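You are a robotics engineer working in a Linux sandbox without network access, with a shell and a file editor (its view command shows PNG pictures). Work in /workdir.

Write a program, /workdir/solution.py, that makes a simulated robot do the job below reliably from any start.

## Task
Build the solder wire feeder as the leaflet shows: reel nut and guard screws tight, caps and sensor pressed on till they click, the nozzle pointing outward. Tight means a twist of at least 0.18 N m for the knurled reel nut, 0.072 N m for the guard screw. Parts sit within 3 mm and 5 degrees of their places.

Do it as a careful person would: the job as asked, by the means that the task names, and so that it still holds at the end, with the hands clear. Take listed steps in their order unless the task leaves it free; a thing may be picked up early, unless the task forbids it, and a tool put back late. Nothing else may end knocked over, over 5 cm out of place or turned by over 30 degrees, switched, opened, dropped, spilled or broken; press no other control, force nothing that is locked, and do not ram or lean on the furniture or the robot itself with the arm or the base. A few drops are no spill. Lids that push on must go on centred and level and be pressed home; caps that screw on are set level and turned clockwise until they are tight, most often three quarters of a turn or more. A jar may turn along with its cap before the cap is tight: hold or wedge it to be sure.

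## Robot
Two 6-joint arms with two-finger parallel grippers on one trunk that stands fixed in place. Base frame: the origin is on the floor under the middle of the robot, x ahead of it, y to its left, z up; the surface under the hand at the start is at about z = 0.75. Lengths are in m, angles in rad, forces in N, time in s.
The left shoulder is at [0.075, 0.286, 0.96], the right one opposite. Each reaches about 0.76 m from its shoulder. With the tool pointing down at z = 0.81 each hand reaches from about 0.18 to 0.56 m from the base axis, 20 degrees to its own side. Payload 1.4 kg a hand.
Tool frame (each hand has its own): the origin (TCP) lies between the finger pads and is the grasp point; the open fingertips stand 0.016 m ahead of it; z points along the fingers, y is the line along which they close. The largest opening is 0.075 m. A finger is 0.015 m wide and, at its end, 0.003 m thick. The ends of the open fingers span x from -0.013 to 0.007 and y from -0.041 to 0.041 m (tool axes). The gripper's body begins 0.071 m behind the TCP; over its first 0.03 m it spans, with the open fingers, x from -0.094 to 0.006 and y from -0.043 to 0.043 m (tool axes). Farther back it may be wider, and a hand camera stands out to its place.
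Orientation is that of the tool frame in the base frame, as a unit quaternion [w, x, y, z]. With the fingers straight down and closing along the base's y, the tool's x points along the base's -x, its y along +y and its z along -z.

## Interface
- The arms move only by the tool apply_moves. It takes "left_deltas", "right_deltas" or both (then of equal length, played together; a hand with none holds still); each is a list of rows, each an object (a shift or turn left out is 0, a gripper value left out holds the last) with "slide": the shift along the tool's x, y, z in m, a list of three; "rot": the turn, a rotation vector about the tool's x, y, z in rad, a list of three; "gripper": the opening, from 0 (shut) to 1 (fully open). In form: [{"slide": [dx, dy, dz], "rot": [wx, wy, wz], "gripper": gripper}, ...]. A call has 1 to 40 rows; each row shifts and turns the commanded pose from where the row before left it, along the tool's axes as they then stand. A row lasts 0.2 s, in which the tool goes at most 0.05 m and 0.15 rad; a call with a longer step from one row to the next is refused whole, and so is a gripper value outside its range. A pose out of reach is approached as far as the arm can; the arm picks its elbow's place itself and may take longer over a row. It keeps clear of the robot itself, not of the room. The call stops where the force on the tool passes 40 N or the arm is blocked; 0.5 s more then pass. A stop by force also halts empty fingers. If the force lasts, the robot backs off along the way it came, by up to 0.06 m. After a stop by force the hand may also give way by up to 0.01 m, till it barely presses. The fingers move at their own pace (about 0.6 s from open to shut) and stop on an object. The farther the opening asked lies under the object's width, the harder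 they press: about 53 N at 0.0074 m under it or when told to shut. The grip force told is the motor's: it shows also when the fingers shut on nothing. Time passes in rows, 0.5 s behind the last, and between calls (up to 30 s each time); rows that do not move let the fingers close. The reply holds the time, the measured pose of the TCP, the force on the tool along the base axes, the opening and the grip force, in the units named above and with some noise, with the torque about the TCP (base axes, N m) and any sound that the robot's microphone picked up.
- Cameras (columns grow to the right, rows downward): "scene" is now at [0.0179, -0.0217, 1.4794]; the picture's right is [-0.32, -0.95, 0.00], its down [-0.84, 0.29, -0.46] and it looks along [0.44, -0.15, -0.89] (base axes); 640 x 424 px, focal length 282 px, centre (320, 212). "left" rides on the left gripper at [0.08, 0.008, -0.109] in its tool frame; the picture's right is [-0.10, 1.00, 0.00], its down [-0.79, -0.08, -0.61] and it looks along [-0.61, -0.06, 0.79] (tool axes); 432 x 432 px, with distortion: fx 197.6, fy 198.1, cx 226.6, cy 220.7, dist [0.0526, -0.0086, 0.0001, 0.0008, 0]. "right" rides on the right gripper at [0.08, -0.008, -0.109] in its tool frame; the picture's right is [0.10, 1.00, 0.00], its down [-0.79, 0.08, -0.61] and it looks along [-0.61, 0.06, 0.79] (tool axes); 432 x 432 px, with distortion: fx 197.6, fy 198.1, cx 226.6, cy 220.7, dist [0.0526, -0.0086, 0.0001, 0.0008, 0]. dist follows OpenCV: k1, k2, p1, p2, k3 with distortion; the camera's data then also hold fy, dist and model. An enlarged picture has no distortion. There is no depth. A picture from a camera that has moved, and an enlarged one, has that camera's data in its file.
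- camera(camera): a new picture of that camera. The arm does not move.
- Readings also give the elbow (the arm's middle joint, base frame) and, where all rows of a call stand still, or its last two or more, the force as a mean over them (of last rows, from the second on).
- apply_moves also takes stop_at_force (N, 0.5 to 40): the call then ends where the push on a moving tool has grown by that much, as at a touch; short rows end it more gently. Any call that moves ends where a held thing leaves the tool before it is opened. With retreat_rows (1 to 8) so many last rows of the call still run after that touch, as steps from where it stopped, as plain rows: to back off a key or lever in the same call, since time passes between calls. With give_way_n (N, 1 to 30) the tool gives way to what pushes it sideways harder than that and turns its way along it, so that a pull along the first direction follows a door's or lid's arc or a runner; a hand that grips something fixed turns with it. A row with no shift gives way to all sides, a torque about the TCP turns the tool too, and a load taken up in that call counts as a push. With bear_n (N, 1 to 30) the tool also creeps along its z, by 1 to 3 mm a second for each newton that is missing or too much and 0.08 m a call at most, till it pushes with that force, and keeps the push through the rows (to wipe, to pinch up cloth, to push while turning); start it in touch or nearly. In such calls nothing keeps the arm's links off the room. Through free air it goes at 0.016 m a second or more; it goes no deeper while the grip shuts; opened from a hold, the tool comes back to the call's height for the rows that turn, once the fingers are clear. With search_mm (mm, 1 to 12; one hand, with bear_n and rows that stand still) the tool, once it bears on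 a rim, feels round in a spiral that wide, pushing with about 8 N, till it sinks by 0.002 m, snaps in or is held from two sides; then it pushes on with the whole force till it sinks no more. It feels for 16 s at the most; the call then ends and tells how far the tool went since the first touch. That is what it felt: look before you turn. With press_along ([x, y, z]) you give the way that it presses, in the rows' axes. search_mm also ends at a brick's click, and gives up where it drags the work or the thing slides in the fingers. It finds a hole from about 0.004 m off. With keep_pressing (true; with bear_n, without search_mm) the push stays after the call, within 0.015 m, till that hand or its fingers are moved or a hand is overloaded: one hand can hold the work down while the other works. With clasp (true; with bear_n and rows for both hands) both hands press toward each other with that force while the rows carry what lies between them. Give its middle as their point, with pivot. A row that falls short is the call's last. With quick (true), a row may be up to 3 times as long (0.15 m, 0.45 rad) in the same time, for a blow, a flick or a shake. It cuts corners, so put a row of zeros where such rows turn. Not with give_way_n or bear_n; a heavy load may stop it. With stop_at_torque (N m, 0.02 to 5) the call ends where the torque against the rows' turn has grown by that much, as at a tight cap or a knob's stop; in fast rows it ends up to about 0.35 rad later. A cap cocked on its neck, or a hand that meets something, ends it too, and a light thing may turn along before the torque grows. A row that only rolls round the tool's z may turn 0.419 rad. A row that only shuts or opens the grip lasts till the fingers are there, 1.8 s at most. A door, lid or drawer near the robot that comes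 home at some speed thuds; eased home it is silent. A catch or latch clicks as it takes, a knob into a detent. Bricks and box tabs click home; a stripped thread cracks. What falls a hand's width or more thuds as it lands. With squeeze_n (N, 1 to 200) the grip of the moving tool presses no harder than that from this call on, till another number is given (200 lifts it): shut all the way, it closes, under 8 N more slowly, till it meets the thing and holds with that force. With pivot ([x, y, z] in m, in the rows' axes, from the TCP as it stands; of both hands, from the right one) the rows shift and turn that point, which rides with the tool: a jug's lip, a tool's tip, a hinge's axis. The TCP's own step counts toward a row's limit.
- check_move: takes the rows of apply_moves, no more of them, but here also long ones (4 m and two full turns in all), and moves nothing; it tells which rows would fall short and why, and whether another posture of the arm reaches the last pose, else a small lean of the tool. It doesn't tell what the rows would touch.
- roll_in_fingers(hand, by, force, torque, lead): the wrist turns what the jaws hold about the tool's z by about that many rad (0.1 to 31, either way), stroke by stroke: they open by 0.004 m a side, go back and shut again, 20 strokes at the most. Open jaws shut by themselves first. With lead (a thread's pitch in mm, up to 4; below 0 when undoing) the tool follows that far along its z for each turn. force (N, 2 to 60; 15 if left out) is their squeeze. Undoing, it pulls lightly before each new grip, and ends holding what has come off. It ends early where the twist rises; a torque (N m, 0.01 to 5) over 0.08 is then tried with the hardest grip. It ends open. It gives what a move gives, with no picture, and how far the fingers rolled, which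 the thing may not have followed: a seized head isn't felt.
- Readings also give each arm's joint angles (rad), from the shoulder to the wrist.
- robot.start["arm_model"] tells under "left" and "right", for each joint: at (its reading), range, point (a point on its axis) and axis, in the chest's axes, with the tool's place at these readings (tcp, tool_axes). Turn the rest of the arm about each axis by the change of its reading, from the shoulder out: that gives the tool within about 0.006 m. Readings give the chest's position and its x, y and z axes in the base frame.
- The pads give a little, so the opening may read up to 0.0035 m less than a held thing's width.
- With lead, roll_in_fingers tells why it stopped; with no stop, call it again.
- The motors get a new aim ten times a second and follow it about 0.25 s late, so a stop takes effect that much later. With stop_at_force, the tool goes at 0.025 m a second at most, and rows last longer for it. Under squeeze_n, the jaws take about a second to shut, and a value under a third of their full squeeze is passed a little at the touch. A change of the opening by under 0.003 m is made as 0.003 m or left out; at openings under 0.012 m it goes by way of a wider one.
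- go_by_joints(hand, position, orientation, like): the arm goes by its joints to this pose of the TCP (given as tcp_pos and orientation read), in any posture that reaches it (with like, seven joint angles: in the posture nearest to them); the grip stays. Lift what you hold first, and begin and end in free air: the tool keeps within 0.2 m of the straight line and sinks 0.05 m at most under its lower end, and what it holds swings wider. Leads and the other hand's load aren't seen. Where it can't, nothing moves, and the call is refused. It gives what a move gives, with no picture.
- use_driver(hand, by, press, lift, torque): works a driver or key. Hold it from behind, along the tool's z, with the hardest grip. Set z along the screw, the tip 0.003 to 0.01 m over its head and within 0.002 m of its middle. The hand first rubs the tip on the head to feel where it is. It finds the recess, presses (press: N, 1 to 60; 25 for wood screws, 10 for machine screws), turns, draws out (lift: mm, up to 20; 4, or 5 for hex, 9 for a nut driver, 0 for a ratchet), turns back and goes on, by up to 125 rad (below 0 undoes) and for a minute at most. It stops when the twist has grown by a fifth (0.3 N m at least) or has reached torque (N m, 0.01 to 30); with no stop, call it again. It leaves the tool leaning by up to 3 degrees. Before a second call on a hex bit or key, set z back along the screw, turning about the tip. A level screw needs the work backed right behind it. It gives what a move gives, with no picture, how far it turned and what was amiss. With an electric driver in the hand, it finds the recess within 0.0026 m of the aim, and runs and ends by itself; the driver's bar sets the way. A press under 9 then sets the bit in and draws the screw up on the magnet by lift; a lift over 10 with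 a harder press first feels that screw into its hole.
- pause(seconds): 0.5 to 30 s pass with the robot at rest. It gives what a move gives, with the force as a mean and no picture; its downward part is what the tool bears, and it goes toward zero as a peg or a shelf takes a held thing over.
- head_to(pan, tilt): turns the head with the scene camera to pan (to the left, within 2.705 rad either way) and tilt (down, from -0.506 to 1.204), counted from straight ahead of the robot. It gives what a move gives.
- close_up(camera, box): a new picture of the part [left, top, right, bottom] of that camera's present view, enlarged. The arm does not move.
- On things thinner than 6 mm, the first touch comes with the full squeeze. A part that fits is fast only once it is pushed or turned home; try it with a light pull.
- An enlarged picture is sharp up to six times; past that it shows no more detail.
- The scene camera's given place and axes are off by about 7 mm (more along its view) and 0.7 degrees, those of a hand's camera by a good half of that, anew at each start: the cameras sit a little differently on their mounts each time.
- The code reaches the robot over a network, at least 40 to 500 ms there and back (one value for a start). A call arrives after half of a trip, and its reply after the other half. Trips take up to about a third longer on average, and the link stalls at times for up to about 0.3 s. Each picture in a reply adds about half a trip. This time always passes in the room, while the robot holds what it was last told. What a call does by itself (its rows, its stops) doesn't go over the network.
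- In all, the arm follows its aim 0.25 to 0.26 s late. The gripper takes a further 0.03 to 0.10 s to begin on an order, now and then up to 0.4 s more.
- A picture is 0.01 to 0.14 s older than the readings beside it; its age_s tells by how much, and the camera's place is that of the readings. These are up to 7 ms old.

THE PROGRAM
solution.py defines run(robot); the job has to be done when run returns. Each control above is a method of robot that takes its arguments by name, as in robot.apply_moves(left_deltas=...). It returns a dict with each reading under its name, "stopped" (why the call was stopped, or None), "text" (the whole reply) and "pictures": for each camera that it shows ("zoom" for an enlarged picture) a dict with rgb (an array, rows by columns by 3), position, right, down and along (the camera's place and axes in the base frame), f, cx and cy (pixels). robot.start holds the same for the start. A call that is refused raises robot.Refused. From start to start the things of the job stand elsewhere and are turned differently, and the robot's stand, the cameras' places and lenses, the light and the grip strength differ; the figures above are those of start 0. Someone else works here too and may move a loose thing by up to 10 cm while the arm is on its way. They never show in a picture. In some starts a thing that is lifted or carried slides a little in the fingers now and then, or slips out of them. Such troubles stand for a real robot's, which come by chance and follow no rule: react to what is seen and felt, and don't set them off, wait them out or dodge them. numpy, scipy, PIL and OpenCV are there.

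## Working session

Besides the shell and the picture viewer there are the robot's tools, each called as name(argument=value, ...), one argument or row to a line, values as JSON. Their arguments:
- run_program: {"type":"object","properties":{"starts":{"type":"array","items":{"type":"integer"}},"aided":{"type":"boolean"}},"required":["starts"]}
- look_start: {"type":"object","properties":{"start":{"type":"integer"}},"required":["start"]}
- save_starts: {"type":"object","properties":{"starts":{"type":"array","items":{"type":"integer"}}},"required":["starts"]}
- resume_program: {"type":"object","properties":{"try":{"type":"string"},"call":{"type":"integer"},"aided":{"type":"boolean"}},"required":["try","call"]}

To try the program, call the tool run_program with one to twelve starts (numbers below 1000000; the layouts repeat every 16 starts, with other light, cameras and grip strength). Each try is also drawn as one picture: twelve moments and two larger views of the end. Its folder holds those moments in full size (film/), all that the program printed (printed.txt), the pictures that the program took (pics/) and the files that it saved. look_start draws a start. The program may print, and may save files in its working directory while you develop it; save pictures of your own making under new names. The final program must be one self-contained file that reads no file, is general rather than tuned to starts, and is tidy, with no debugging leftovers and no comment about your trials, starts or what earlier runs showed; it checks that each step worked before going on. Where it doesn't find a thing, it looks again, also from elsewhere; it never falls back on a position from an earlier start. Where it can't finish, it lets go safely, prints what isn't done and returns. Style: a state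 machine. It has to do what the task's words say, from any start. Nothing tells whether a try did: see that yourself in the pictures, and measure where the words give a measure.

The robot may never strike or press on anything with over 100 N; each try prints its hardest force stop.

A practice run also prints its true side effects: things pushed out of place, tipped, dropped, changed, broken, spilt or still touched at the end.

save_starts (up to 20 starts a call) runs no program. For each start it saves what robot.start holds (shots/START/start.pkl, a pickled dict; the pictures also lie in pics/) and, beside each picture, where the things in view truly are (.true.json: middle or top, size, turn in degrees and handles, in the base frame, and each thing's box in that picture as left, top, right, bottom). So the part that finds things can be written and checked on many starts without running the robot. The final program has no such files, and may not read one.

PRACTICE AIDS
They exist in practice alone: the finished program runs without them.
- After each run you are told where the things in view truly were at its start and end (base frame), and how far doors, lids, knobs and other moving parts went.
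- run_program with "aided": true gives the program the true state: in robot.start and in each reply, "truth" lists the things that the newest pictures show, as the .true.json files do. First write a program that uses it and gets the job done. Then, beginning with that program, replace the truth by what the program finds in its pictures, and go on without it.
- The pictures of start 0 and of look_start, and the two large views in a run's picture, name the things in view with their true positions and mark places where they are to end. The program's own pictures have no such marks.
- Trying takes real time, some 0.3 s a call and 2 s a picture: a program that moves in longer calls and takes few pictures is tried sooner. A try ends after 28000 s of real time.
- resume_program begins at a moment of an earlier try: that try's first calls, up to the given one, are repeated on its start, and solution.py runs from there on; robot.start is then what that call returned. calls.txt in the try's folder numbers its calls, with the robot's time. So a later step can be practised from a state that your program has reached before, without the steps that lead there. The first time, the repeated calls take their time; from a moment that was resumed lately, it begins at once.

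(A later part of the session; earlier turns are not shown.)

```bash
cd /workdir && cat src/a_geom.py src/b_shape.py src/c_view.py
```

```text
from collections import Counter
from copy import copy
from functools import cached_property, lru_cache, partial
from itertools import product

import cv2
import numpy as np
from numpy import cos, degrees, pi, radians, sin
from numpy.linalg import inv, norm
from scipy.spatial import ConvexHull
from scipy.spatial.transform import Rotation

MM = 0.001
UP = np.array([0.0, 0.0, 1.0])


# ---------------------------------------------------------------- poses

def rot(vector):
    return cv2.Rodrigues(np.asarray(vector, float))[0]


def rotvec(matrix):
    return Rotation.from_matrix(matrix[:3, :3]).as_rotvec()


def pose(turn=None, place=(0, 0, 0)):
    out = np.eye(4)
    out[:3, 3] = place
    if turn is not None:
        out[:3, :3] = turn
    return out


def shift(x=0.0, y=0.0, z=0.0):
    return pose(None, (x, y, z))


def about(axis, angle):
    """A turn about axis 0, 1 or 2; an array of angles gives a stack of poses."""
    out = np.zeros(np.shape(angle) + (4, 4)) + np.eye(4)
    i, j = (axis + 1) % 3, (axis + 2) % 3
    out[..., i, i] = out[..., j, j] = cos(angle)
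    out[..., j, i], out[..., i, j] = sin(angle), -sin(angle)
    return out


rx, ry, rz = (partial(about, axis) for axis in range(3))


def apply(frame, points):
    """Points carried by a pose, or by each of a stack of poses."""
    points = np.asarray(points, frame.dtype)
    place = frame[..., :3, 3] if points.ndim == 1 or frame.ndim == 2 else frame[..., None, :3, 3]
    return points @ frame[..., :3, :3].swapaxes(-1, -2) + place


def turned(frame, turn, point):
    """A pose turned about a point."""
    return shift(*point) @ turn @ shift(*-np.asarray(point)) @ frame


def unit(vector):
    return vector / (norm(vector, axis=-1, keepdims=True) + 1e-12)


def wrap(angle, period=2 * pi):
    return (angle + period / 2) % period - period / 2


def heading(vector):
    return np.arctan2(vector[..., 1], vector[..., 0])


def angle_between(a, b):
    return np.arccos(np.clip(unit(a) @ unit(b), -1, 1))


def turn_onto(a, b):
    """The least rotation that takes direction a to direction b."""
    axis = np.cross(a, b)
    return rot((unit(axis) if axis.any() else unit(np.cross(a, (1, 0, 0)))) * angle_between(a, b))


def blend(a, b, share):
    turn = a[:3, :3] @ rot(share * rotvec(a[:3, :3].T @ b[:3, :3]))
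    return pose(turn, a[:3, 3] + share * (b[:3, 3] - a[:3, 3]))


def gap(a, b):
    """Distance and angle between two poses."""
    return norm(a[:3, 3] - b[:3, 3]), norm(rotvec(a[:3, :3].T @ b[:3, :3]))


# ---------------------------------------------------------------- shapes

def circle(diameter, z, at=(0, 0), sides=36):
    a = np.arange(sides) * 2 * pi / sides
    return np.c_[at[0] + diameter / 2 * cos(a), at[1] + diameter / 2 * sin(a), z + 0 * a]


def rectangle(length, width, z, at=(0, 0), corner=0.0):
    points = []
    for k, (sx, sy) in enumerate(((1, 1), (-1, 1), (-1, -1), (1, -1))):
        for a in (k + np.linspace(0, 1, 4 if corner > 1.5 else 2 if corner else 1)) * pi / 2:
            points.append((at[0] + sx * (length / 2 - corner) + corner * cos(a),
                           at[1] + sy * (width / 2 - corner) + corner * sin(a), z))
    return np.array(points)


def cylinder(diameter, low, high, at=(0, 0), bevel=0.0, sides=36):
    rings = [(diameter - 2 * bevel, low), (diameter, low + bevel),
             (diameter, high - bevel), (diameter - 2 * bevel, high)]
    return np.vstack([circle(d, z, at, sides) for d, z in rings])


def block(length, width, low, high, at=(0, 0), bevel=0.0, corner=0.0):
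    rings = [(bevel, low), (0, low + bevel), (0, high - bevel), (bevel, high)]
    return np.vstack([rectangle(length - 2 * b, width - 2 * b, z, at, max(corner - b, 0))
                      for b, z in rings])


class Shape:
    """Convex solids and anticlockwise lines on their faces, given in mm, kept as points along edges.

    The first few solids may be bevelled boxes, whose edges show faintly between two faces as well.
    Ridges are level rings round the last solid that show from the side."""

    SAMPLES = "point", "tangent", "face", "other_face", "owner", "length", "inner"

    def __init__(self, solids, marks=(), hidden=(), spacing=1.0, boxes=0, ridges=()):
        self.planes, self.corners, samples = [], [], []
        for owner, points in enumerate(list(solids) + list(hidden)):
            hull = ConvexHull(np.unique(np.round(points, 4), axis=0) * MM)
            self.planes.append(np.unique(np.round(hull.equations, 6), axis=0))
            self.corners.append(hull.points[hull.vertices])
            if owner >= len(solids):
                continue
            for face, others in enumerate(hull.neighbors):
                for k, other in enumerate(others):
                    one, two = hull.equations[[face, other], :3]
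                    if other > face and one @ two < 0.9999:
                        ends = hull.points[np.delete(hull.simplices[face], k)]
                        for inner in (False, True)[:1 + (owner < boxes)]:
                            samples += self.along(*ends, one, two, owner, spacing, inner)
        for line in marks:
            following = np.roll(line, -1, axis=0)
            face = unit(np.cross(line, following).sum(0))
            for a, b in zip(line * MM, following * MM):
                samples += self.along(a, b, face, face, -1, spacing, True)
        for line in ridges:
            for a, b in zip(line * MM, np.roll(line, -1, axis=0) * MM):
                outward = unit(np.cross(b - a, UP))
                samples += self.along(a, b, unit(outward + UP), unit(outward - UP), len(solids) - 1, spacing, True)
        (self.point, self.tangent, self.face, self.other_face,
         self.owner, self.length, self.inner) = map(np.array, zip(*samples))
        self.cloud = np.vstack(self.corners)
        self.low, self.high = self.cloud.min(0), self.cloud.max(0)
        self.radius = norm(self.high - self.low) / 2
        self.middle = (self.low + self.high) / 2

    @staticmethod
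    def along(a, b, face, other_face, owner, spacing, inner):
        count = max(1, round(norm(b - a) / (spacing * MM)))
        length = norm(b - a) / count * (0.2 if inner and owner >= 0 else 1)
        return [(a + (b - a) * (k + 0.5) / count, unit(b - a), face, other_face, owner, length, inner)
                for k in range(count)]

    def keep(self, chosen):
        for name in self.SAMPLES:
            setattr(self, name, getattr(self, name)[chosen])

    def carrying(self, things):
        """This shape joined with others that are placed in its frame."""
        whole = copy(self)
        for shape, place in things:
            ways = [way @ place[:3, :3].T for way in (shape.tangent, shape.face, shape.other_face)]
            owner = np.where(shape.owner < 0, -1, shape.owner + len(whole.planes))
            for name, added in zip(self.SAMPLES, (apply(place, shape.point), *ways, owner, shape.length, shape.inner)):
                setattr(whole, name, np.concatenate([getattr(whole, name), added]))
            whole.planes = whole.planes + [planes @ inv(place) for planes in shape.planes]
            whole.corners = whole.corners + [apply(place, solid) for solid in shape.corners]
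        return whole

    def hides(self, eye, points, margin=0.0, owner=None):
        """Which points lie behind this shape as seen from the eye, all in the shape's frame."""
        hidden = np.zeros(len(points), bool)
        ray = eye - points
        if not (norm(np.cross(unit(ray), self.middle - points), axis=1) < self.radius + 2 * margin).any():
            return hidden
        for k, planes in enumerate(self.planes):
            start = points @ planes[:, :3].T + planes[:, 3] - margin
            rate = ray @ planes[:, :3].T
            cross = -start / np.where(abs(rate) < 1e-12, 1e-12, rate)
            enter = np.where(rate < 0, cross, 0).max(1).clip(0.004)
            leave = np.where(rate >= 0, cross, 1).min(1)
            hidden |= (enter < leave) & (True if owner is None else owner != k)
        return hidden

    def edges(self, eye):
        """Indices of the points on outlines and marks that the eye sees."""
        ray = unit(eye - self.point)
        one, two = (ray * self.face).sum(1), (ray * self.other_face).sum(1)
        index = np.flatnonzero(np.where(self.inner, np.minimum(one, two) > 0.15, one * two < 0))
        return index[~self.hides(eye, self.point[index], owner=self.owner[index])]

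    def juts_into(self, points):
        """Whether any solid but the first comes within 0.8 mm of one of these points."""
        return any(((points @ p[:, :3].T + p[:, 3]).max(1) < 0.8 * MM).any() for p in self.planes[1:])
# ---------------------------------------------------------------- pictures

def disc(radius):
    return cv2.getStructuringElement(cv2.MORPH_ELLIPSE, (2 * radius + 1,) * 2)


def grown(mask, pixels):
    change = cv2.dilate if pixels > 0 else cv2.erode
    return change(np.uint8(mask), disc(abs(round(pixels)))) > 0


def blobs(mask, least):
    """The outlines of the patches of at least that many pixels, largest first."""
    outlines = cv2.findContours(np.uint8(mask), cv2.RETR_LIST, cv2.CHAIN_APPROX_NONE)[0]
    outer = [line[:, 0] for line in outlines if -cv2.contourArea(line, True) >= least]
    return sorted(outer, key=cv2.contourArea, reverse=True)


class View:
    """An undistorted picture and the pose of its camera."""

    def __init__(self, picture, camera):
        self.rgb, self.camera = np.float32(picture["rgb"]), camera
        self.f, self.centre = picture["f"], np.array([picture["cx"], picture["cy"]]) - 0.5
        self.size = np.array(self.rgb.shape[1::-1])

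    @property
    def eye(self):
        return self.camera[:3, 3]

    def pixel(self, points):
        seen = apply(inv(self.camera), points)
        return seen[..., :2] / seen[..., 2:].clip(1e-3) * self.f + self.centre

    def ray(self, pixels):
        flat = (np.asarray(pixels, float) - self.centre) / self.f
        return np.concatenate([flat, np.ones_like(flat[..., :1])], -1) @ self.camera[:3, :3].T

    def on_level(self, pixels, z):
        ray = self.ray(pixels)
        return self.eye + ray * (z - self.eye[2]) / ray[..., 2:].clip(None, -1e-3)

    def holds(self, pixels, border=0):
        return ((pixels > border) & (pixels < self.size - 1 - border)).all(-1)

    def scale(self, point):
        """Pixels to the metre at that point."""
        return self.f / max(apply(inv(self.camera), point)[2], 0.02)

    def cover(self, clouds, grow=0):
        """The pixels covered by the convex hull of each cloud of points."""
        out = np.zeros(self.rgb.shape[:2], np.uint8)
        for cloud in clouds:
            cloud = cloud[apply(inv(self.camera), cloud)[:, 2] > 0.01]
            if len(cloud) > 2:
                cv2.fillConvexPoly(out, cv2.convexHull(np.int32(self.pixel(cloud).clip(-2e4, 2e4) * 8)), 1, shift=3)
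        return grown(out, grow)

    def mask(self, things, grow=0):
        return self.cover([apply(frame, solid) for shape, frame, *_ in things for solid in shape.corners], grow)

    @cached_property
    def tone(self):
        return cv2.GaussianBlur(np.sqrt(self.rgb + 6) * 16, (0, 0), 0.9)

    @cached_property
    def directions(self):
        """Per pixel, the doubled angle of the edge there, as a vector no longer than 1."""
        gx, gy = (cv2.Sobel(self.tone, cv2.CV_32F, *d) / 8 for d in ((1, 0), (0, 1)))
        xx, yy, xy = (gx * gx).sum(2), (gy * gy).sum(2), (gx * gy).sum(2)
        return np.dstack([xx - yy, 2 * xy]) / (xx + yy + 25)[..., None]

    @cached_property
    def tints(self):
        """Per pixel, the logs of green over red, of green over blue and of the brightness."""
        red, green, blue = cv2.split(np.log(cv2.GaussianBlur(self.rgb, (0, 0), 1.0) + 8))
        return np.dstack([green - red, green - blue, (red + green + blue) / 3])

    @cached_property
    def green(self):
        """Which pixels show the bare green bench top."""
        over_red, over_blue = self.tints[..., 0], self.tints[..., 1]
        likely = (over_blue > -0.08) & (over_blue < 0.5)
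        sample = over_red[likely & (over_red > 0.25)]
        return likely & (over_red > 0.6 * (np.median(sample) if sample.size else 0.45))

    def from_above(self, low, high, level, step):
        """This picture as a camera at the same place would take it looking straight down on a patch of a level."""
        x, y = np.meshgrid(np.arange(low[0], high[0], step), np.arange(high[1], low[1], -step))
        source = self.rgb if step * self.scale((x.mean(), y.mean(), level)) < 2 else cv2.blur(self.rgb, (3, 3))
        rgb = cv2.remap(source, np.float32(self.pixel(np.dstack([x, y, 0 * x + level]))), None, cv2.INTER_LINEAR)
        lens = dict(f=(self.eye[2] - level) / step, cx=(self.eye[0] - low[0]) / step + 0.5,
                    cy=(high[1] - self.eye[1]) / step + 0.5)
        return View(dict(lens, rgb=rgb), shift(*self.eye) @ rx(pi))

    def cut(self, low, high):
        """The part of this view between two corners, in pixels."""
        low, high = np.int32(low).clip(0, self.size - 2), np.int32(high).clip(2, self.size)
        part = copy(self)
        for name in ("rgb", "tone", "directions", "tints", "green"):
            setattr(part, name, getattr(self, name)[low[1]:high[1], low[0]:high[0]])
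        part.centre, part.size = self.centre - low, high - low
        return part

    def outline(self, shape, frame, others=(), most=700):
        """Visible edge points of a shape: in its own frame, in pixels, with their normals and lengths."""
        index = shape.edges(apply(inv(frame), self.eye))
        points = apply(frame, shape.point[index])
        keep = self.holds(self.pixel(points), 3)
        for other, where, margin in others:
            back = inv(where)
            keep[keep] = ~other.hides(apply(back, self.eye), apply(back, points[keep]), margin)
        index, points = index[keep], points[keep]
        step = len(index) // most + 1
        index, points = index[::step], points[::step]
        pixels = self.pixel(points)
        way = self.pixel(points + shape.tangent[index] @ frame[:3, :3].T * 1e-4) - pixels
        length = norm(way, axis=1) * 1e4 * shape.length[index] * step
        return shape.point[index], pixels, unit(way)[:, ::-1] * (1, -1), length

    def nearest_edges(self, pixels, normals, reach):
        """Offset along each normal to the likeliest edge, and that edge's strength from 0 to 1."""
        half = int(2.5 * reach) + 3
        steps = np.arange(-half, half + 1)
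        line = pixels[:, None] + steps[:, None] * normals[:, None]
        profile = 0
        for aside in (-1.2, 0, 1.2):
            at = np.float32(line + aside * (normals[:, None, ::-1] * (1, -1)))
            profile += cv2.remap(self.tone, at, None, cv2.INTER_LINEAR, borderMode=cv2.BORDER_REPLICATE) / 3
        slope = norm(profile[:, 2:] - profile[:, :-2], axis=2) / 2
        before, middle, after = slope[:, :-2], slope[:, 1:-1], slope[:, 2:]
        strength = middle ** 2 / (middle ** 2 + 25) * (middle >= before) * (middle > after)
        offset = steps[2:-2] + (before - after) / (2 * (before - 2 * middle + after)).clip(None, -1e-6)
        offset = np.where(strength > 0, offset, steps[2:-2])
        best = (strength * middle ** 0.5 * np.exp(-0.5 * (offset / reach) ** 2)).argmax(1)
        rows = np.arange(len(pixels))
        return offset[rows, best], strength[rows, best]


def slide_match(view, shape, frame, others, span, pinched=None):
    """Shift a shape across the line of sight, by up to span, to where its edges fit best; hardly at all along pinched."""
    _, pixels, normals, length = view.outline(shape, frame, others)
    if len(pixels) < 8:
        return frame, 0.0
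    middle = apply(frame, shape.middle)
    scale = view.scale(middle)
    radius = int(min(span * scale, 260)) + 2
    low = pixels.min(0).astype(int) - 1
    high = np.minimum(pixels.max(0).astype(int) + 3, view.size)
    stencil = np.zeros((high[1] - low[1], high[0] - low[0], 2), np.float32)
    doubled = np.c_[normals[:, 0] ** 2 - normals[:, 1] ** 2, 2 * normals[:, 0] * normals[:, 1]]
    column, row = np.int32(pixels - low + 0.5).T
    np.add.at(stencil, (row, column), doubled * length[:, None] / length.sum())
    flow = cv2.warpAffine(view.directions, np.c_[np.eye(2), radius - low], (high - low + 2 * radius).tolist(),
                          flags=cv2.INTER_NEAREST)
    score = cv2.matchTemplate(flow, stencil, cv2.TM_CCORR)
    steps = np.arange(-radius, radius + 1)
    score = cv2.GaussianBlur(score, (0, 0), 1.2) * (1 - 0.25 * (steps ** 2 + steps[:, None] ** 2) / radius ** 2)
    if pinched is not None:
        right, down = pinched @ view.camera[:3, :2] / scale
        score *= abs(right * steps + down * steps[:, None]) < 0.7 * MM
    _, best, _, place = cv2.minMaxLoc(score)
    move = view.camera[:3, :2] @ (np.array(place) - radius) / scale
    return shift(*move) @ frame, best


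class Fit:
    """A shape's pose, fitted to the edges in one or more views.

    leeway is the doubt about the expected pose: along and about the given axes."""

    def __init__(self, views, shape, start, leeway, others=(), expected=None, axes=np.eye(3), reach=7.0):
        expected = start if expected is None else expected
        prior = np.diag(1 / np.square(leeway))
        self.pose, self.quality, self.length = start, 0.0, 0.0
        self.doubt = inv(prior)
        grain = np.clip(0.2 * MM * views[0].scale(apply(start, shape.middle)), 1, 1.6)
        for width in np.r_[np.geomspace(reach, 1.6 * grain, 6), np.array([1.4, 1.2, 1.2]) * grain]:
            middle = apply(self.pose, shape.middle)
            slopes, offsets, strengths, lengths = [], [], [], []
            for view in views:
                points, pixels, normals, length = view.outline(shape, self.pose, others)
                if len(points) < 4:
                    continue
                offset, strength = view.nearest_edges(pixels, normals, width)
                points = apply(self.pose, points)
                depth = apply(inv(view.camera), points)[:, 2:]
                pull = np.c_[normals * view.f, -((pixels - view.centre) * normals).sum(1)] / depth
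                pull = pull @ view.camera[:3, :3].T
                slopes.append(np.c_[pull @ axes, np.cross(points - middle, pull) @ axes])
                offsets.append(offset)
                strengths.append(strength)
                lengths.append(length)
            if not slopes:
                return
            slope, offset, strength, length = map(np.concatenate, (slopes, offsets, strengths, lengths))
            drift = np.r_[(middle - apply(expected, shape.middle)) @ axes,
                          rotvec(self.pose[:3, :3] @ expected[:3, :3].T) @ axes]
            step = np.zeros(6)
            for _ in range(4):
                miss = (offset - slope @ step) / (0.6 * width)
                weight = strength * length / 12 / (1 + miss ** 2) ** 2 / (0.5 * width) ** 2
                normal = slope.T @ (slope * weight[:, None]) + prior
                step = np.linalg.solve(normal, slope.T @ (weight * offset) - prior @ drift)
            self.pose = pose(rot(axes @ step[3:]), middle + axes @ step[:3]) @ shift(*-middle) @ self.pose
        self.doubt = inv(normal)
        self.length = length.sum()
        matched = abs(offset - slope @ step) < 1.5 * grain
        self.quality = (length * np.minimum(2 * strength, 1) * matched).sum() / self.length

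    @property
    def merit(self):
        return self.quality * np.sqrt(self.length)
```

```bash
cd /workdir && cat src/d_models.py src/e_find.py
```

```text
# ---------------------------------------------------------------- the kit (mm)

DECK = 46
SPINDLE, CONNECTOR, INLET_POCKET, NOZZLE_POCKET = (-76, 0), (-24, 0), (10, 0), (84, 0)
ROUND_SHAFT, HEX_SHAFT = (46, -12.3), (46, 12.3)
POSTS = (46, -36), (46, 36)


def chassis_shape():
    solids = [np.vstack([rectangle(230, 96, DECK - 0.8, corner=5), rectangle(228.4, 94.4, DECK, corner=4.2)]),
              cylinder(28, DECK, DECK + 2, SPINDLE), cylinder(16, DECK, DECK + 54.5, SPINDLE, 1),
              cylinder(8, DECK + 52.5, DECK + 66, SPINDLE, 1), block(7.7, 13.6, DECK, DECK + 8, CONNECTOR, 0.8)]
    marks = [rectangle(16.2, 24.2, DECK, at) for at in (INLET_POCKET, NOZZLE_POCKET)]
    marks.append(circle(6, DECK + 66.01, SPINDLE))
    for shaft, post in zip((ROUND_SHAFT, HEX_SHAFT), POSTS):
        solids += [cylinder(14, DECK, DECK + 4, shaft), cylinder(7, DECK, DECK + 23.5, shaft, 1),
                   np.vstack([circle(10, DECK, post), cylinder(10, DECK, DECK + 32.5, post, 1)])]
        marks += [circle(5.3, DECK + 32.5, post), circle(5, DECK + 23.5, shaft)]
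    return Shape(solids, marks, [block(226, 92, 0, DECK - 2)], spacing=1.5)


def finger_shape(side):
    """One finger in the tool frame, with the jaws shut."""
    seam = [(-30.1, 0.7, -10.8), (4.8, 0.7, -10.8), (5.2, 2, -10.8), (5.2, 7.7, -10.8), (-26.1, 5.7, -10.8)]
    tip = [(4.8, -0.1, 16), (-5.5, -0.1, 16), (5.1, 1.3, 16.7), (5.1, 2.9, 16.7), (-5.5, 2.9, 16.1), (-18.5, 0.3, 4.2)]
    root = [(-52.7, 1.6, -40), (4.8, 1.6, -40), (5.2, 2.9, -40), (5.2, 19.8, -40), (-48.7, 13.8, -40)]
    return [np.array(seam + end) * (1, side, 1) + (2.2, 0, 0) for end in (tip, root)]


@lru_cache(64)
def jaws_shape(width):
    """The fingers at an opening in mm; their bases and the gripper's body only hide things."""
    bases = [np.vstack([rectangle(72, 18, -40, (-28, side * (width / 2 + 11))),
                        rectangle(72, 38, -56, (-28, side * (width / 2 + 19))),
                        rectangle(72, 60, -71, (-28, side * (width / 2 + 5)))]) for side in (1, -1)]
    shape = Shape([solid + (0, side * width / 2, 0) for side in (1, -1) for solid in finger_shape(side)],
                  hidden=bases + [block(102, 90, -110, -60, (-43, 0))], spacing=0.7)
    shape.keep((abs(shape.point[:, 2] + 10.8 * MM) > 1e-6) & (shape.point[:, 2] > -34 * MM))
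    return shape


def ring_shape(diameter, height, bevel, *rims):
    marks = [circle(rim, height) for rim in rims] + [circle(rim, 0)[::-1] for rim in rims]
    return Shape([cylinder(diameter, 0, height, bevel=bevel)], marks)


def along_x(points, z):
    """Points given about the z axis, laid along a level axis at that height."""
    return apply(shift(0, 0, z) @ ry(pi / 2), points)


CHASSIS = chassis_shape()
DECK_PLATE = Shape([block(230, 96, DECK - 1, DECK)], spacing=3)
TOOL_STAND = Shape([block(70, 191, 0, 71, (0, -42)), block(42, 42, 117, 226, (0, 0), 4, 6),
                    cylinder(29, 95, 197, (0, -83), 5, 16), block(33, 83, 0, 20, (-100, -7), 1.5),
                    block(22, 111, 0, 2, (-100, -7))], spacing=2.5)


def upright(frame):
    return frame[2, 2] > 0.9


ROUND = 24
X, Y = np.eye(3)[:2]


class Kind:
    """A kind of part, upright on its origin.

    colour: typical log ratios of green to red, green to blue and brightness, against the bench's.
    folds: in how many turned places it looks and works the same.
    holds: the line along which the fingers close (None for any diameter), the width there and the place that
    comes 5 mm behind the fingertips; the best first.
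    rests: which of its axes may point up when it lies about, the usual one first.
    tilt_cost: how much it matters that the hand is upright when it is fitted."""

    def __init__(self, name, shape, colour, folds, holds, rests=(UP, X), tilt_cost=2.0):
        self.name, self.shape, self.colour, self.folds = name, shape, np.array(colour), folds
        self.holds = [(axis, width * MM, np.array(place) * MM) for axis, width, place in holds]
        self.ups, self.tilt_cost = [unit(np.array(up, float)) for up in rests], tilt_cost
        self.rests = [self.resting(up) for up in self.ups]

    def yaws(self, frame):
        """The turns to try when looking for it in that rest."""
        return radians(np.arange(0, 360 / self.folds - 4 if upright(frame) else 360, 6 if self.shape.radius > 0.05 else 12))

    def mismatch(self, colour):
        """How far a colour is from this kind's; about 1 is usual."""
        spread = (0.09, 0.09, 0.3) + 0.2 * abs(self.colour - (-0.47, -0.11, 0)) * (1, 1, 0)
        return norm((colour - self.colour) / spread)

    def resting(self, up):
        """Its pose when it lies over the origin with that axis up."""
        frame = pose(turn_onto(up, UP)) @ shift(*-self.shape.middle)
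        return shift(0, 0, -apply(frame, self.shape.cloud)[:, 2].min()) @ frame

    def nearest_turn(self, frame, other):
        """Of the poses that look the same as this one, that nearest to the other."""
        turn = frame[:3, :3].T @ other[:3, :3]
        spin = np.arctan2(turn[1, 0] - turn[0, 1], turn[0, 0] + turn[1, 1]) * (abs(frame[2, 2]) > 0.9)
        return frame @ rz(spin if self.folds == ROUND else spin - wrap(spin, 2 * pi / self.folds))

    def closings(self, up):
        """The holds, with their ranks, whose fingers close level when it lies in that rest."""
        diameters = apply(rz(radians(np.arange(0, 180, 15))), X) if abs(up[2]) > 0.9 else [unit(np.cross(up, UP))]
        return [(rank, line, width, place) for rank, (axis, width, place) in enumerate(self.holds)
                for line in (diameters if axis is None else [axis]) if abs(line @ up) < 0.25]

    def steadiness(self, up, axis):
        """How far it can lean about a level axis in that rest and still fall back."""
        rest = self.resting(up)
        cloud = apply(rest, self.shape.cloud)
        foot = cloud[cloud[:, 2] < 0.3 * MM] @ np.cross(axis, UP)
        return np.arctan2(np.ptp(foot) / 2, apply(rest, self.shape.middle)[2])

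    def rests_from(self, up):
        """The known rest nearest to that one, and those that it may be turned into on the way to upright."""
        now = max(self.ups, key=lambda other: other @ up)
        return [now] + [other for other in self.ups if other[2] > now[2] + 0.1]


def ring(name, shape, colour, depth, folds=ROUND, **more):
    diameter = (shape.high - shape.low)[0] / MM
    return Kind(name, shape, colour, folds, [(None, diameter, (0, 0, depth))], **more)


DISC = ring("brake disc", ring_shape(40.2, 8, 0.4, 18), (-0.83, 0.21, -0.13), 6.8)
COLLAR = ring("collar", ring_shape(32.2, 10, 0.6, 18), (-0.78, -0.78, 0), 7.2)
NUT = ring("reel nut", Shape([cylinder(27.6, 2, 15, bevel=0.5), cylinder(22, 0, 2)],
                             [circle(10.3, 15), circle(26.9, 15), circle(10.3, 0)[::-1]]), (-0.48, -0.15, -0.85), 9)
PINCH_ROLLER = ring("pinch roller", ring_shape(24, 12, 0.8, 9, 14.7), (-1.2, -0.05, -0.24), 7.5)
DRIVE_ROLLER = ring("drive roller", Shape([cylinder(23.7, 0, 12, bevel=0.3)], [
    circle(11.8, 12, sides=6), circle(23.05, 12), circle(11.8, 0, sides=6)[::-1]]), (-0.63, 0.75, 0), 7.5, 6)
REEL = ring("reel", Shape([cylinder(56, 34, 36, bevel=0.3), cylinder(56, 0, 2, bevel=0.3), cylinder(47.5, 2, 34)],
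                          [circle(18.2, 36), circle(18.2, 0)[::-1]]), (-0.48, -0.09, 0.7), 33)
CAP = ring("roller cap", Shape([np.vstack([circle(12.6, 0), circle(13.2, 0.3), circle(13.2, 8.9), circle(10.8, 10.1)])],
                               [circle(10.8, 10.1), circle(8.5, 0)[::-1]], spacing=0.7),
           (-0.47, -0.11, 0.58), 7.5, rests=(UP, X, -UP))
INLET = Kind("inlet guide", Shape([block(14, 22, 0, 28, bevel=0.7, corner=0.7)],
                                  [along_x(circle(diameter, side * 7)[::side], 19.5)
                                   for diameter, side in product((7.2, 2.5), (1, -1))], boxes=1), (-0.68, 1.25, 0), 2,
             [(X, 14, (0, 0, 19)), (Y, 22, (0, 0, 19)), (UP, 28, (0, 0, 14))], (UP, X, Y, -UP))
NOZZLE = Kind("nozzle", Shape([block(14, 22, 0, 28, bevel=0.7, corner=0.7),
                               along_x(np.vstack([circle(5, 10, sides=16), circle(2.4, 30, sides=16)]), 19.5)],
                              hidden=[along_x(cylinder(9, 7, 10, sides=6), 19.5)], boxes=1), (-0.44, -0.12, -0.62), 1,
              [(Y, 22, (0, 0, 19)), (UP, 28, (0, 0, 14)), (X, 14, (0, 0, 29.5)), (X, 14, (0, 0, 6))],
              (UP, (-0.62, 0, 0.78), X, Y, -Y, (-0.3, 0, -0.95), -UP))
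SENSOR = Kind("sensor", Shape([block(16, 28, 0, 12, bevel=0.7, corner=0.7)] +
                              [block(16, 10, 12, 22, (0, y), 1.1, 1.1) for y in (9, -9)],
                              [circle(3.1, 22.2, (0, y)) for y in (9, -9)], boxes=3), (-0.46, -0.14, 0.23), 2,
              [(X, 16, (0, 0, 11)), (Y, 28, (0, 0, 11)), (UP, 22, (0, 0, 11))], (X, UP, Y, -UP))
GUARD = Kind("guard", Shape([block(46, 92, 0, 8, bevel=0.3, corner=4.7)],
                            [rectangle(28, 44.4, 8), rectangle(28, 44.4, 0)[::-1]] +
                            [circle(5.4, 8, (0, y)) for y in (36, -36)] +
                            [circle(11, 0, (0, y))[::-1] for y in (36, -36)]), (-1.0, 0.72, 0.04), 2,
             [(X, 46, (0, 0, 7)), (Y, 23.8, (0, 34.1, 7)), (Y, 23.8, (0, -34.1, 7))], (UP, X, -UP))
SCREW = Kind("guard screw", Shape([np.vstack([circle(d, z, sides=16) for d, z in ((9.1, 12), (9.1, 14.9), (7.4, 16))]),
                                   np.vstack([circle(3.3, 0), circle(4.9, 0.9), circle(4.9, 12)])],
                                  [circle(7.4, 16), circle(5.9, 16)], spacing=0.5,
                                  ridges=[circle(4.9, z, sides=16) for z in np.arange(1.4, 11.5, 0.4)]), (-0.36, -0.09, 0.06), ROUND,
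             [(None, 9, (0, 0, 14.6)), (UP, 16.5, (0, 0, 8))], [(1, 0, 0.2), -UP], tilt_cost=0.6)


class Step:
    """A part's place on the chassis. Heights are those of its foot, in mm over the deck.

    It meets the chassis at entry, where it may be off by play, is let go at release and ends at seat: by itself,
    pressed till it clicks, or turned down a thread of that pitch to that torque with the fingertips just over floor."""

    def __init__(self, kind, at, entry, seat, play=1.8, clicks=False, release=None, floor=0, pitch=0.0, torque=0.0,
                 squeeze=0):
        self.kind, self.at, self.clicks, self.torque, self.squeeze = kind, at, clicks, torque, squeeze
        self.entry, self.seat, self.play, self.floor, self.pitch = np.multiply((entry, seat, play, floor, pitch), MM)
        self.release = self.seat if release is None else release * MM
        self.shallow = self.entry - self.release < 3.5 * MM
        self.rise = (66 * MM if at == SPINDLE else self.entry) - self.release + 0.012 + min(kind.shape.high[0], 0.014)

    def place(self, chassis, height):
        return chassis @ shift(*np.multiply((*self.at, DECK), MM)) @ shift(z=height)

    def goals(self, chassis):
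        return self.place(chassis, self.release) @ rz(np.arange(self.kind.folds) * 2 * pi / self.kind.folds)


SCREWS = [Step(SCREW, post, 38, 26, 1.1, release=34, floor=38, pitch=0.8, torque=0.12, squeeze=25) for post in POSTS]
REEL_NUT = Step(NUT, SPINDLE, 66, 56, 1.2, release=63, floor=65, pitch=1.25, torque=0.3, squeeze=15)
# The leaflet's order. A threaded part comes up twice: to be set on and to be tightened.
STEPS = [Step(PINCH_ROLLER, ROUND_SHAFT, 23.5, 4), Step(DRIVE_ROLLER, HEX_SHAFT, 23.5, 4, 1.2),
         Step(CAP, ROUND_SHAFT, 23.5, 16.5, 1.3, clicks=True), Step(CAP, HEX_SHAFT, 23.5, 16.5, 1.3, clicks=True),
         Step(SENSOR, CONNECTOR, 8, 0, 1.0, clicks=True), Step(INLET, INLET_POCKET, 0, -8),
         Step(NOZZLE, NOZZLE_POCKET, 0, -8), Step(GUARD, (46, 0), 32.5, 30, 1.0), *SCREWS, *SCREWS,
         Step(DISC, SPINDLE, 54.5, 2), Step(REEL, SPINDLE, 54.5, 10), Step(COLLAR, SPINDLE, 54.5, 46),
         REEL_NUT, REEL_NUT]
# ---------------------------------------------------------------- finding things

def sweep(view, shape, frame, yaws, span, others=()):
    """The places near a pose where a shape matches at each of some turns about its origin, best first."""
    found = [slide_match(view, shape, turned(frame, rz(yaw), frame[:3, 3]), others, span) for yaw in yaws]
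    return [frame for frame, _ in sorted(found, key=lambda match: -match[1])]


def best_fit(view, shape, guesses, leeway, span, others=(), reach=10):
    fits = []
    for guess in guesses:
        start, _ = slide_match(view, shape, guess, others, span)
        rough = Fit([view], shape, start, leeway, others, reach=reach)
        fits.append(Fit([view], shape, rough.pose, leeway, others, expected=start, reach=4))
    return max(fits, key=lambda fit: fit.quality)


SURVEY_LEEWAY = (0.02, 0.02, 0.012, 0.012, 0.012, 0.1)


def find_chassis(coarse, fine, level, shape, others, before=None):
    """The chassis anywhere on the bench; if it was seen before, it is still about the same way round."""
    middle = coarse.on_level(coarse.size / 2, level)
    plates = sweep(coarse, DECK_PLATE, shift(*middle), radians(np.arange(0, 180, 3)), 0.65)[:2]
    guesses = [plate @ rz(yaw) for plate in plates for yaw in (0, pi)]
    if before is not None:
        guesses = [before] + [guess for guess in guesses if gap(guess, before)[1] < pi / 2]
    return best_fit(fine, shape, guesses, SURVEY_LEEWAY, 0.01, others)


def find_tool_stand(coarse, fine, level):
    yellow = blobs((coarse.tints[..., 1] > 0.9) & (coarse.tints[..., 0] > -0.4), 100)
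    if not yellow:
        return None
    driver = coarse.on_level(yellow[0].mean(0), level + 0.17) - 0.17 * UP
    guesses = sweep(coarse, TOOL_STAND, shift(*driver), radians(np.arange(0, 360, 5)), 0.04)[:2]
    return best_fit(fine, TOOL_STAND, guesses, SURVEY_LEEWAY, 0.01)


def bench_outline(view, level):
    """The corners of the convex part of the bench top that this view shows."""
    patches = blobs(grown(grown(view.green, -3), 3), 0.03 * view.green.size)
    return view.on_level(cv2.convexHull(np.vstack(patches))[:, 0], level)


def colour_of(view, inside):
    """The tints of the pixels inside that aren't bench, against those of the bench around them."""
    own, around = inside & ~view.green, view.green & ~inside
    if own.sum() < 6 or around.sum() < 6:
        return None
    return np.median(view.tints[own], axis=0) - np.median(view.tints[around], axis=0)


def likeness(view, kind, fit, others, leniency):
    """How well a part lying on the bench in the fitted pose explains the picture, from 0 to 1."""
    part, mm = [(kind.shape, fit.pose)], view.scale(fit.pose[:3, 3]) * MM
    inside, known = view.mask(part, -0.4 * mm), view.mask(others, 1.5 * mm)
    ring = view.mask(part, 3.5 * mm) & ~view.mask(part, 1.5 * mm) & ~known
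    if (inside & ~known).sum() > 0.25 * inside.sum():
        inside &= ~known
    colour = colour_of(view, inside)
    if colour is None or not ring.any():
        return 0.0
    filled = min(1.0, (~view.green[inside]).mean() / 0.65)
    shown = min(1.0, fit.length / (view.outline(kind.shape, fit.pose)[3].sum() + 1) / 0.5)
    return fit.quality * filled * shown * view.green[ring].mean() / (1 + (kind.mismatch(colour) / leniency) ** 4)


def fit_lying(view, kind, frame, span, others, leniency=3):
    """A part near that pose on the bench, at whatever turn: its likeness, with that leniency on colour, and pose."""
    middle, level = apply(frame, kind.shape.middle), apply(frame, kind.shape.cloud)[:, 2].min()
    half = (kind.shape.radius + span + 0.008) * view.scale(middle)
    view = view.cut(view.pixel(middle) - half, view.pixel(middle) + half)
    matches = [slide_match(view, kind.shape, turned(frame, rz(yaw), middle), others, span) for yaw in kind.yaws(frame)]
    likeliest = [match for match, _ in sorted(matches, key=lambda one: -one[1])[:3]]
    leeway = (0.01, 0.01, 0.003, 0.008, 0.008, 1e-4 if kind.folds == ROUND and upright(frame) else 0.2)
    reach, fits = np.clip(1.5 * MM * view.scale(middle), 3, 10), []
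    for guess in [standing(view, kind.shape, match, level) for match in likeliest] + [likeliest[0], matches[0][0]]:
        start, _ = slide_match(view, kind.shape, guess, others, 0.002)
        expected = standing(view, kind.shape, start, level)
        rough = Fit([view], kind.shape, start, leeway, others, expected, reach=reach)
        fits.append(Fit([view], kind.shape, rough.pose, leeway, others, expected, reach=4))
    fit = max(fits, key=lambda one: one.merit)
    return likeness(view, kind, fit, others, leniency), fit.pose


def fit_held(view, kind, expected, tool, others):
    """A part between the fingers: near where it is expected, or wherever it has slid or swung to."""
    def refined(start, slide, swing):
        skew = 0.06 if kind is SCREW else 0.008
        leeway = (slide, 0.0005, slide, skew, swing, 0.05 if kind.folds == 6 else skew)
        rough = Fit([view], kind.shape, start, leeway, others, axes=tool[:3, :3], reach=14)
        fit = Fit([view], kind.shape, rough.pose, leeway, others, start, tool[:3, :3], reach=4)
        return fit.quality + slide_match(view, kind.shape, fit.pose, others, 0.0)[1], fit

    pads, across = apply(tool, (0, 0, 0.01)), tool[:3, 1]
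    askew = np.cross(across, expected[:3, 2])
    swung = [turned(expected, pose(rot(swing * across + skew * askew)), pads)
             for skew in radians((0, 7, -7)[:3 if kind is SCREW else 1]) for swing in radians(np.arange(-40, 41, 8))]
    matches = [slide_match(view, kind.shape, frame, others, 0.008, across) for frame in swung]
    plain = [refined(frame, 0.002, 0.02) for frame in (expected, matches[5][0])]
    slid = [refined(frame, 0.004, 0.1) for frame, _ in sorted(matches, key=lambda one: -one[1])[:3]]
    slid = [(worth - 0.08 - 0.5 * abs(rotvec(fit.pose @ inv(expected)) @ across), fit) for worth, fit in slid]
    _, fit = max(plain + slid, key=lambda one: one[0])
    fit.pose = expected @ kind.nearest_turn(inv(expected) @ fit.pose, np.eye(4))
    return fit


def fit_on_axis(view, shape, frame, rises, others):
    """A part that may sit at any of these heights over a pose."""
    starts = [shift(z=rise) @ frame for rise in rises]
    starts.sort(key=lambda start: -slide_match(view, shape, start, others, 0.0015)[1])
    leeway, fits = (0.0007, 0.0007, 0.004, 0.02, 0.02, 0.03), []
    for start in starts[:3]:
        rough = Fit([view], shape, start, leeway, others, reach=12)
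        fits.append(Fit([view], shape, rough.pose, leeway, others, start, reach=4))
    return max(fits, key=lambda fit: fit.quality)


def grounded(shape, frame, level):
    """That pose, raised or lowered till the shape stands on that level."""
    return shift(z=level - apply(frame, shape.cloud)[:, 2].min()) @ frame


def standing(view, shape, frame, level):
    """That pose, slid along the line of sight till the shape stands on that level."""
    ray = apply(frame, shape.middle) - view.eye
    return shift(*ray * (level - apply(frame, shape.cloud)[:, 2].min()) / min(ray[2], -0.01)) @ frame


def tempered(view, shape, fitted, expected, doubt):
    """A fitted pose, slid along the line of sight toward an expected one: a small thing's size tells its distance badly."""
    ray, miss = apply(fitted, shape.middle) - view.eye, apply(expected, shape.middle) - apply(fitted, shape.middle)
    blur, way = norm(ray) * 0.2 * MM / shape.radius, unit(ray)
    doubt += 0.6 * norm(np.cross(miss, way))
    return shift(*way * (miss @ way) * blur ** 2 / (blur ** 2 + doubt ** 2)) @ fitted


def within_reach(point):
    return min(norm(point[:2] - shoulder(side)[:2]) for side in (1, -1)) < 0.72 and abs(point[1]) < 0.68


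def find_parts(view, kinds, bench, others):
    """The parts of these kinds on the bench outline, as (likeness, kind, pose), and the mask of what is left."""
    level, found, others, tried = bench[0, 2], [], list(others), set()
    mm = view.scale(view.on_level(view.size / 2, level)) * MM
    for _ in range(2):
        left = view.cover([bench], -1.5 * mm) & ~view.green & ~view.mask(others, 2 * mm)
        for patch in blobs(left, 12 * mm ** 2):
            if patch.tobytes() in tried or np.ptp(patch, axis=0).max() > 150 * mm or not within_reach(
                    view.on_level(patch.mean(0), level)):
                continue
            tried.add(patch.tobytes())
            best = max(readings_of(view, kinds, patch, level, others), key=lambda one: one[0], default=(0,))
            if best[0] > 0.4:
                found.append(best)
                others.append((best[1].shape, best[2], 0.0))
    return sorted(found, key=lambda one: -one[0]), left & ~view.mask(others, 2 * mm)


def readings_of(view, kinds, patch, level, others):
    """What a patch in the picture may be."""
    low, high = patch.min(0), patch.max(0)
    near = view.cut(low - 25, high + 25)
    inside = cv2.fillPoly(np.zeros(near.green.shape, np.uint8), [np.int32(patch + near.centre - view.centre)], 1)
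    colour = colour_of(near, inside > 0)
    for kind in kinds:
        if colour is None or kind.mismatch(colour) > 4:
            continue
        for rank, rest in enumerate(kind.rests):
            height = apply(rest, kind.shape.middle)[2]
            frame = shift(*view.on_level((low + high) / 2, level + height) - apply(rest, kind.shape.middle)) @ rest
            size = cv2.contourArea(cv2.convexHull(np.float32(view.pixel(apply(frame, kind.shape.cloud)))))
            if 0.2 < inside.sum() / size < 2.5:
                span = abs(norm(high - low) / 2 / view.scale(frame[:3, 3]) - kind.shape.radius) + 0.005
                score, place = fit_lying(view, kind, frame, span, others)
                yield score - 0.08 * (rank > 0), kind, place
                if score > 0.7:
                    break
```

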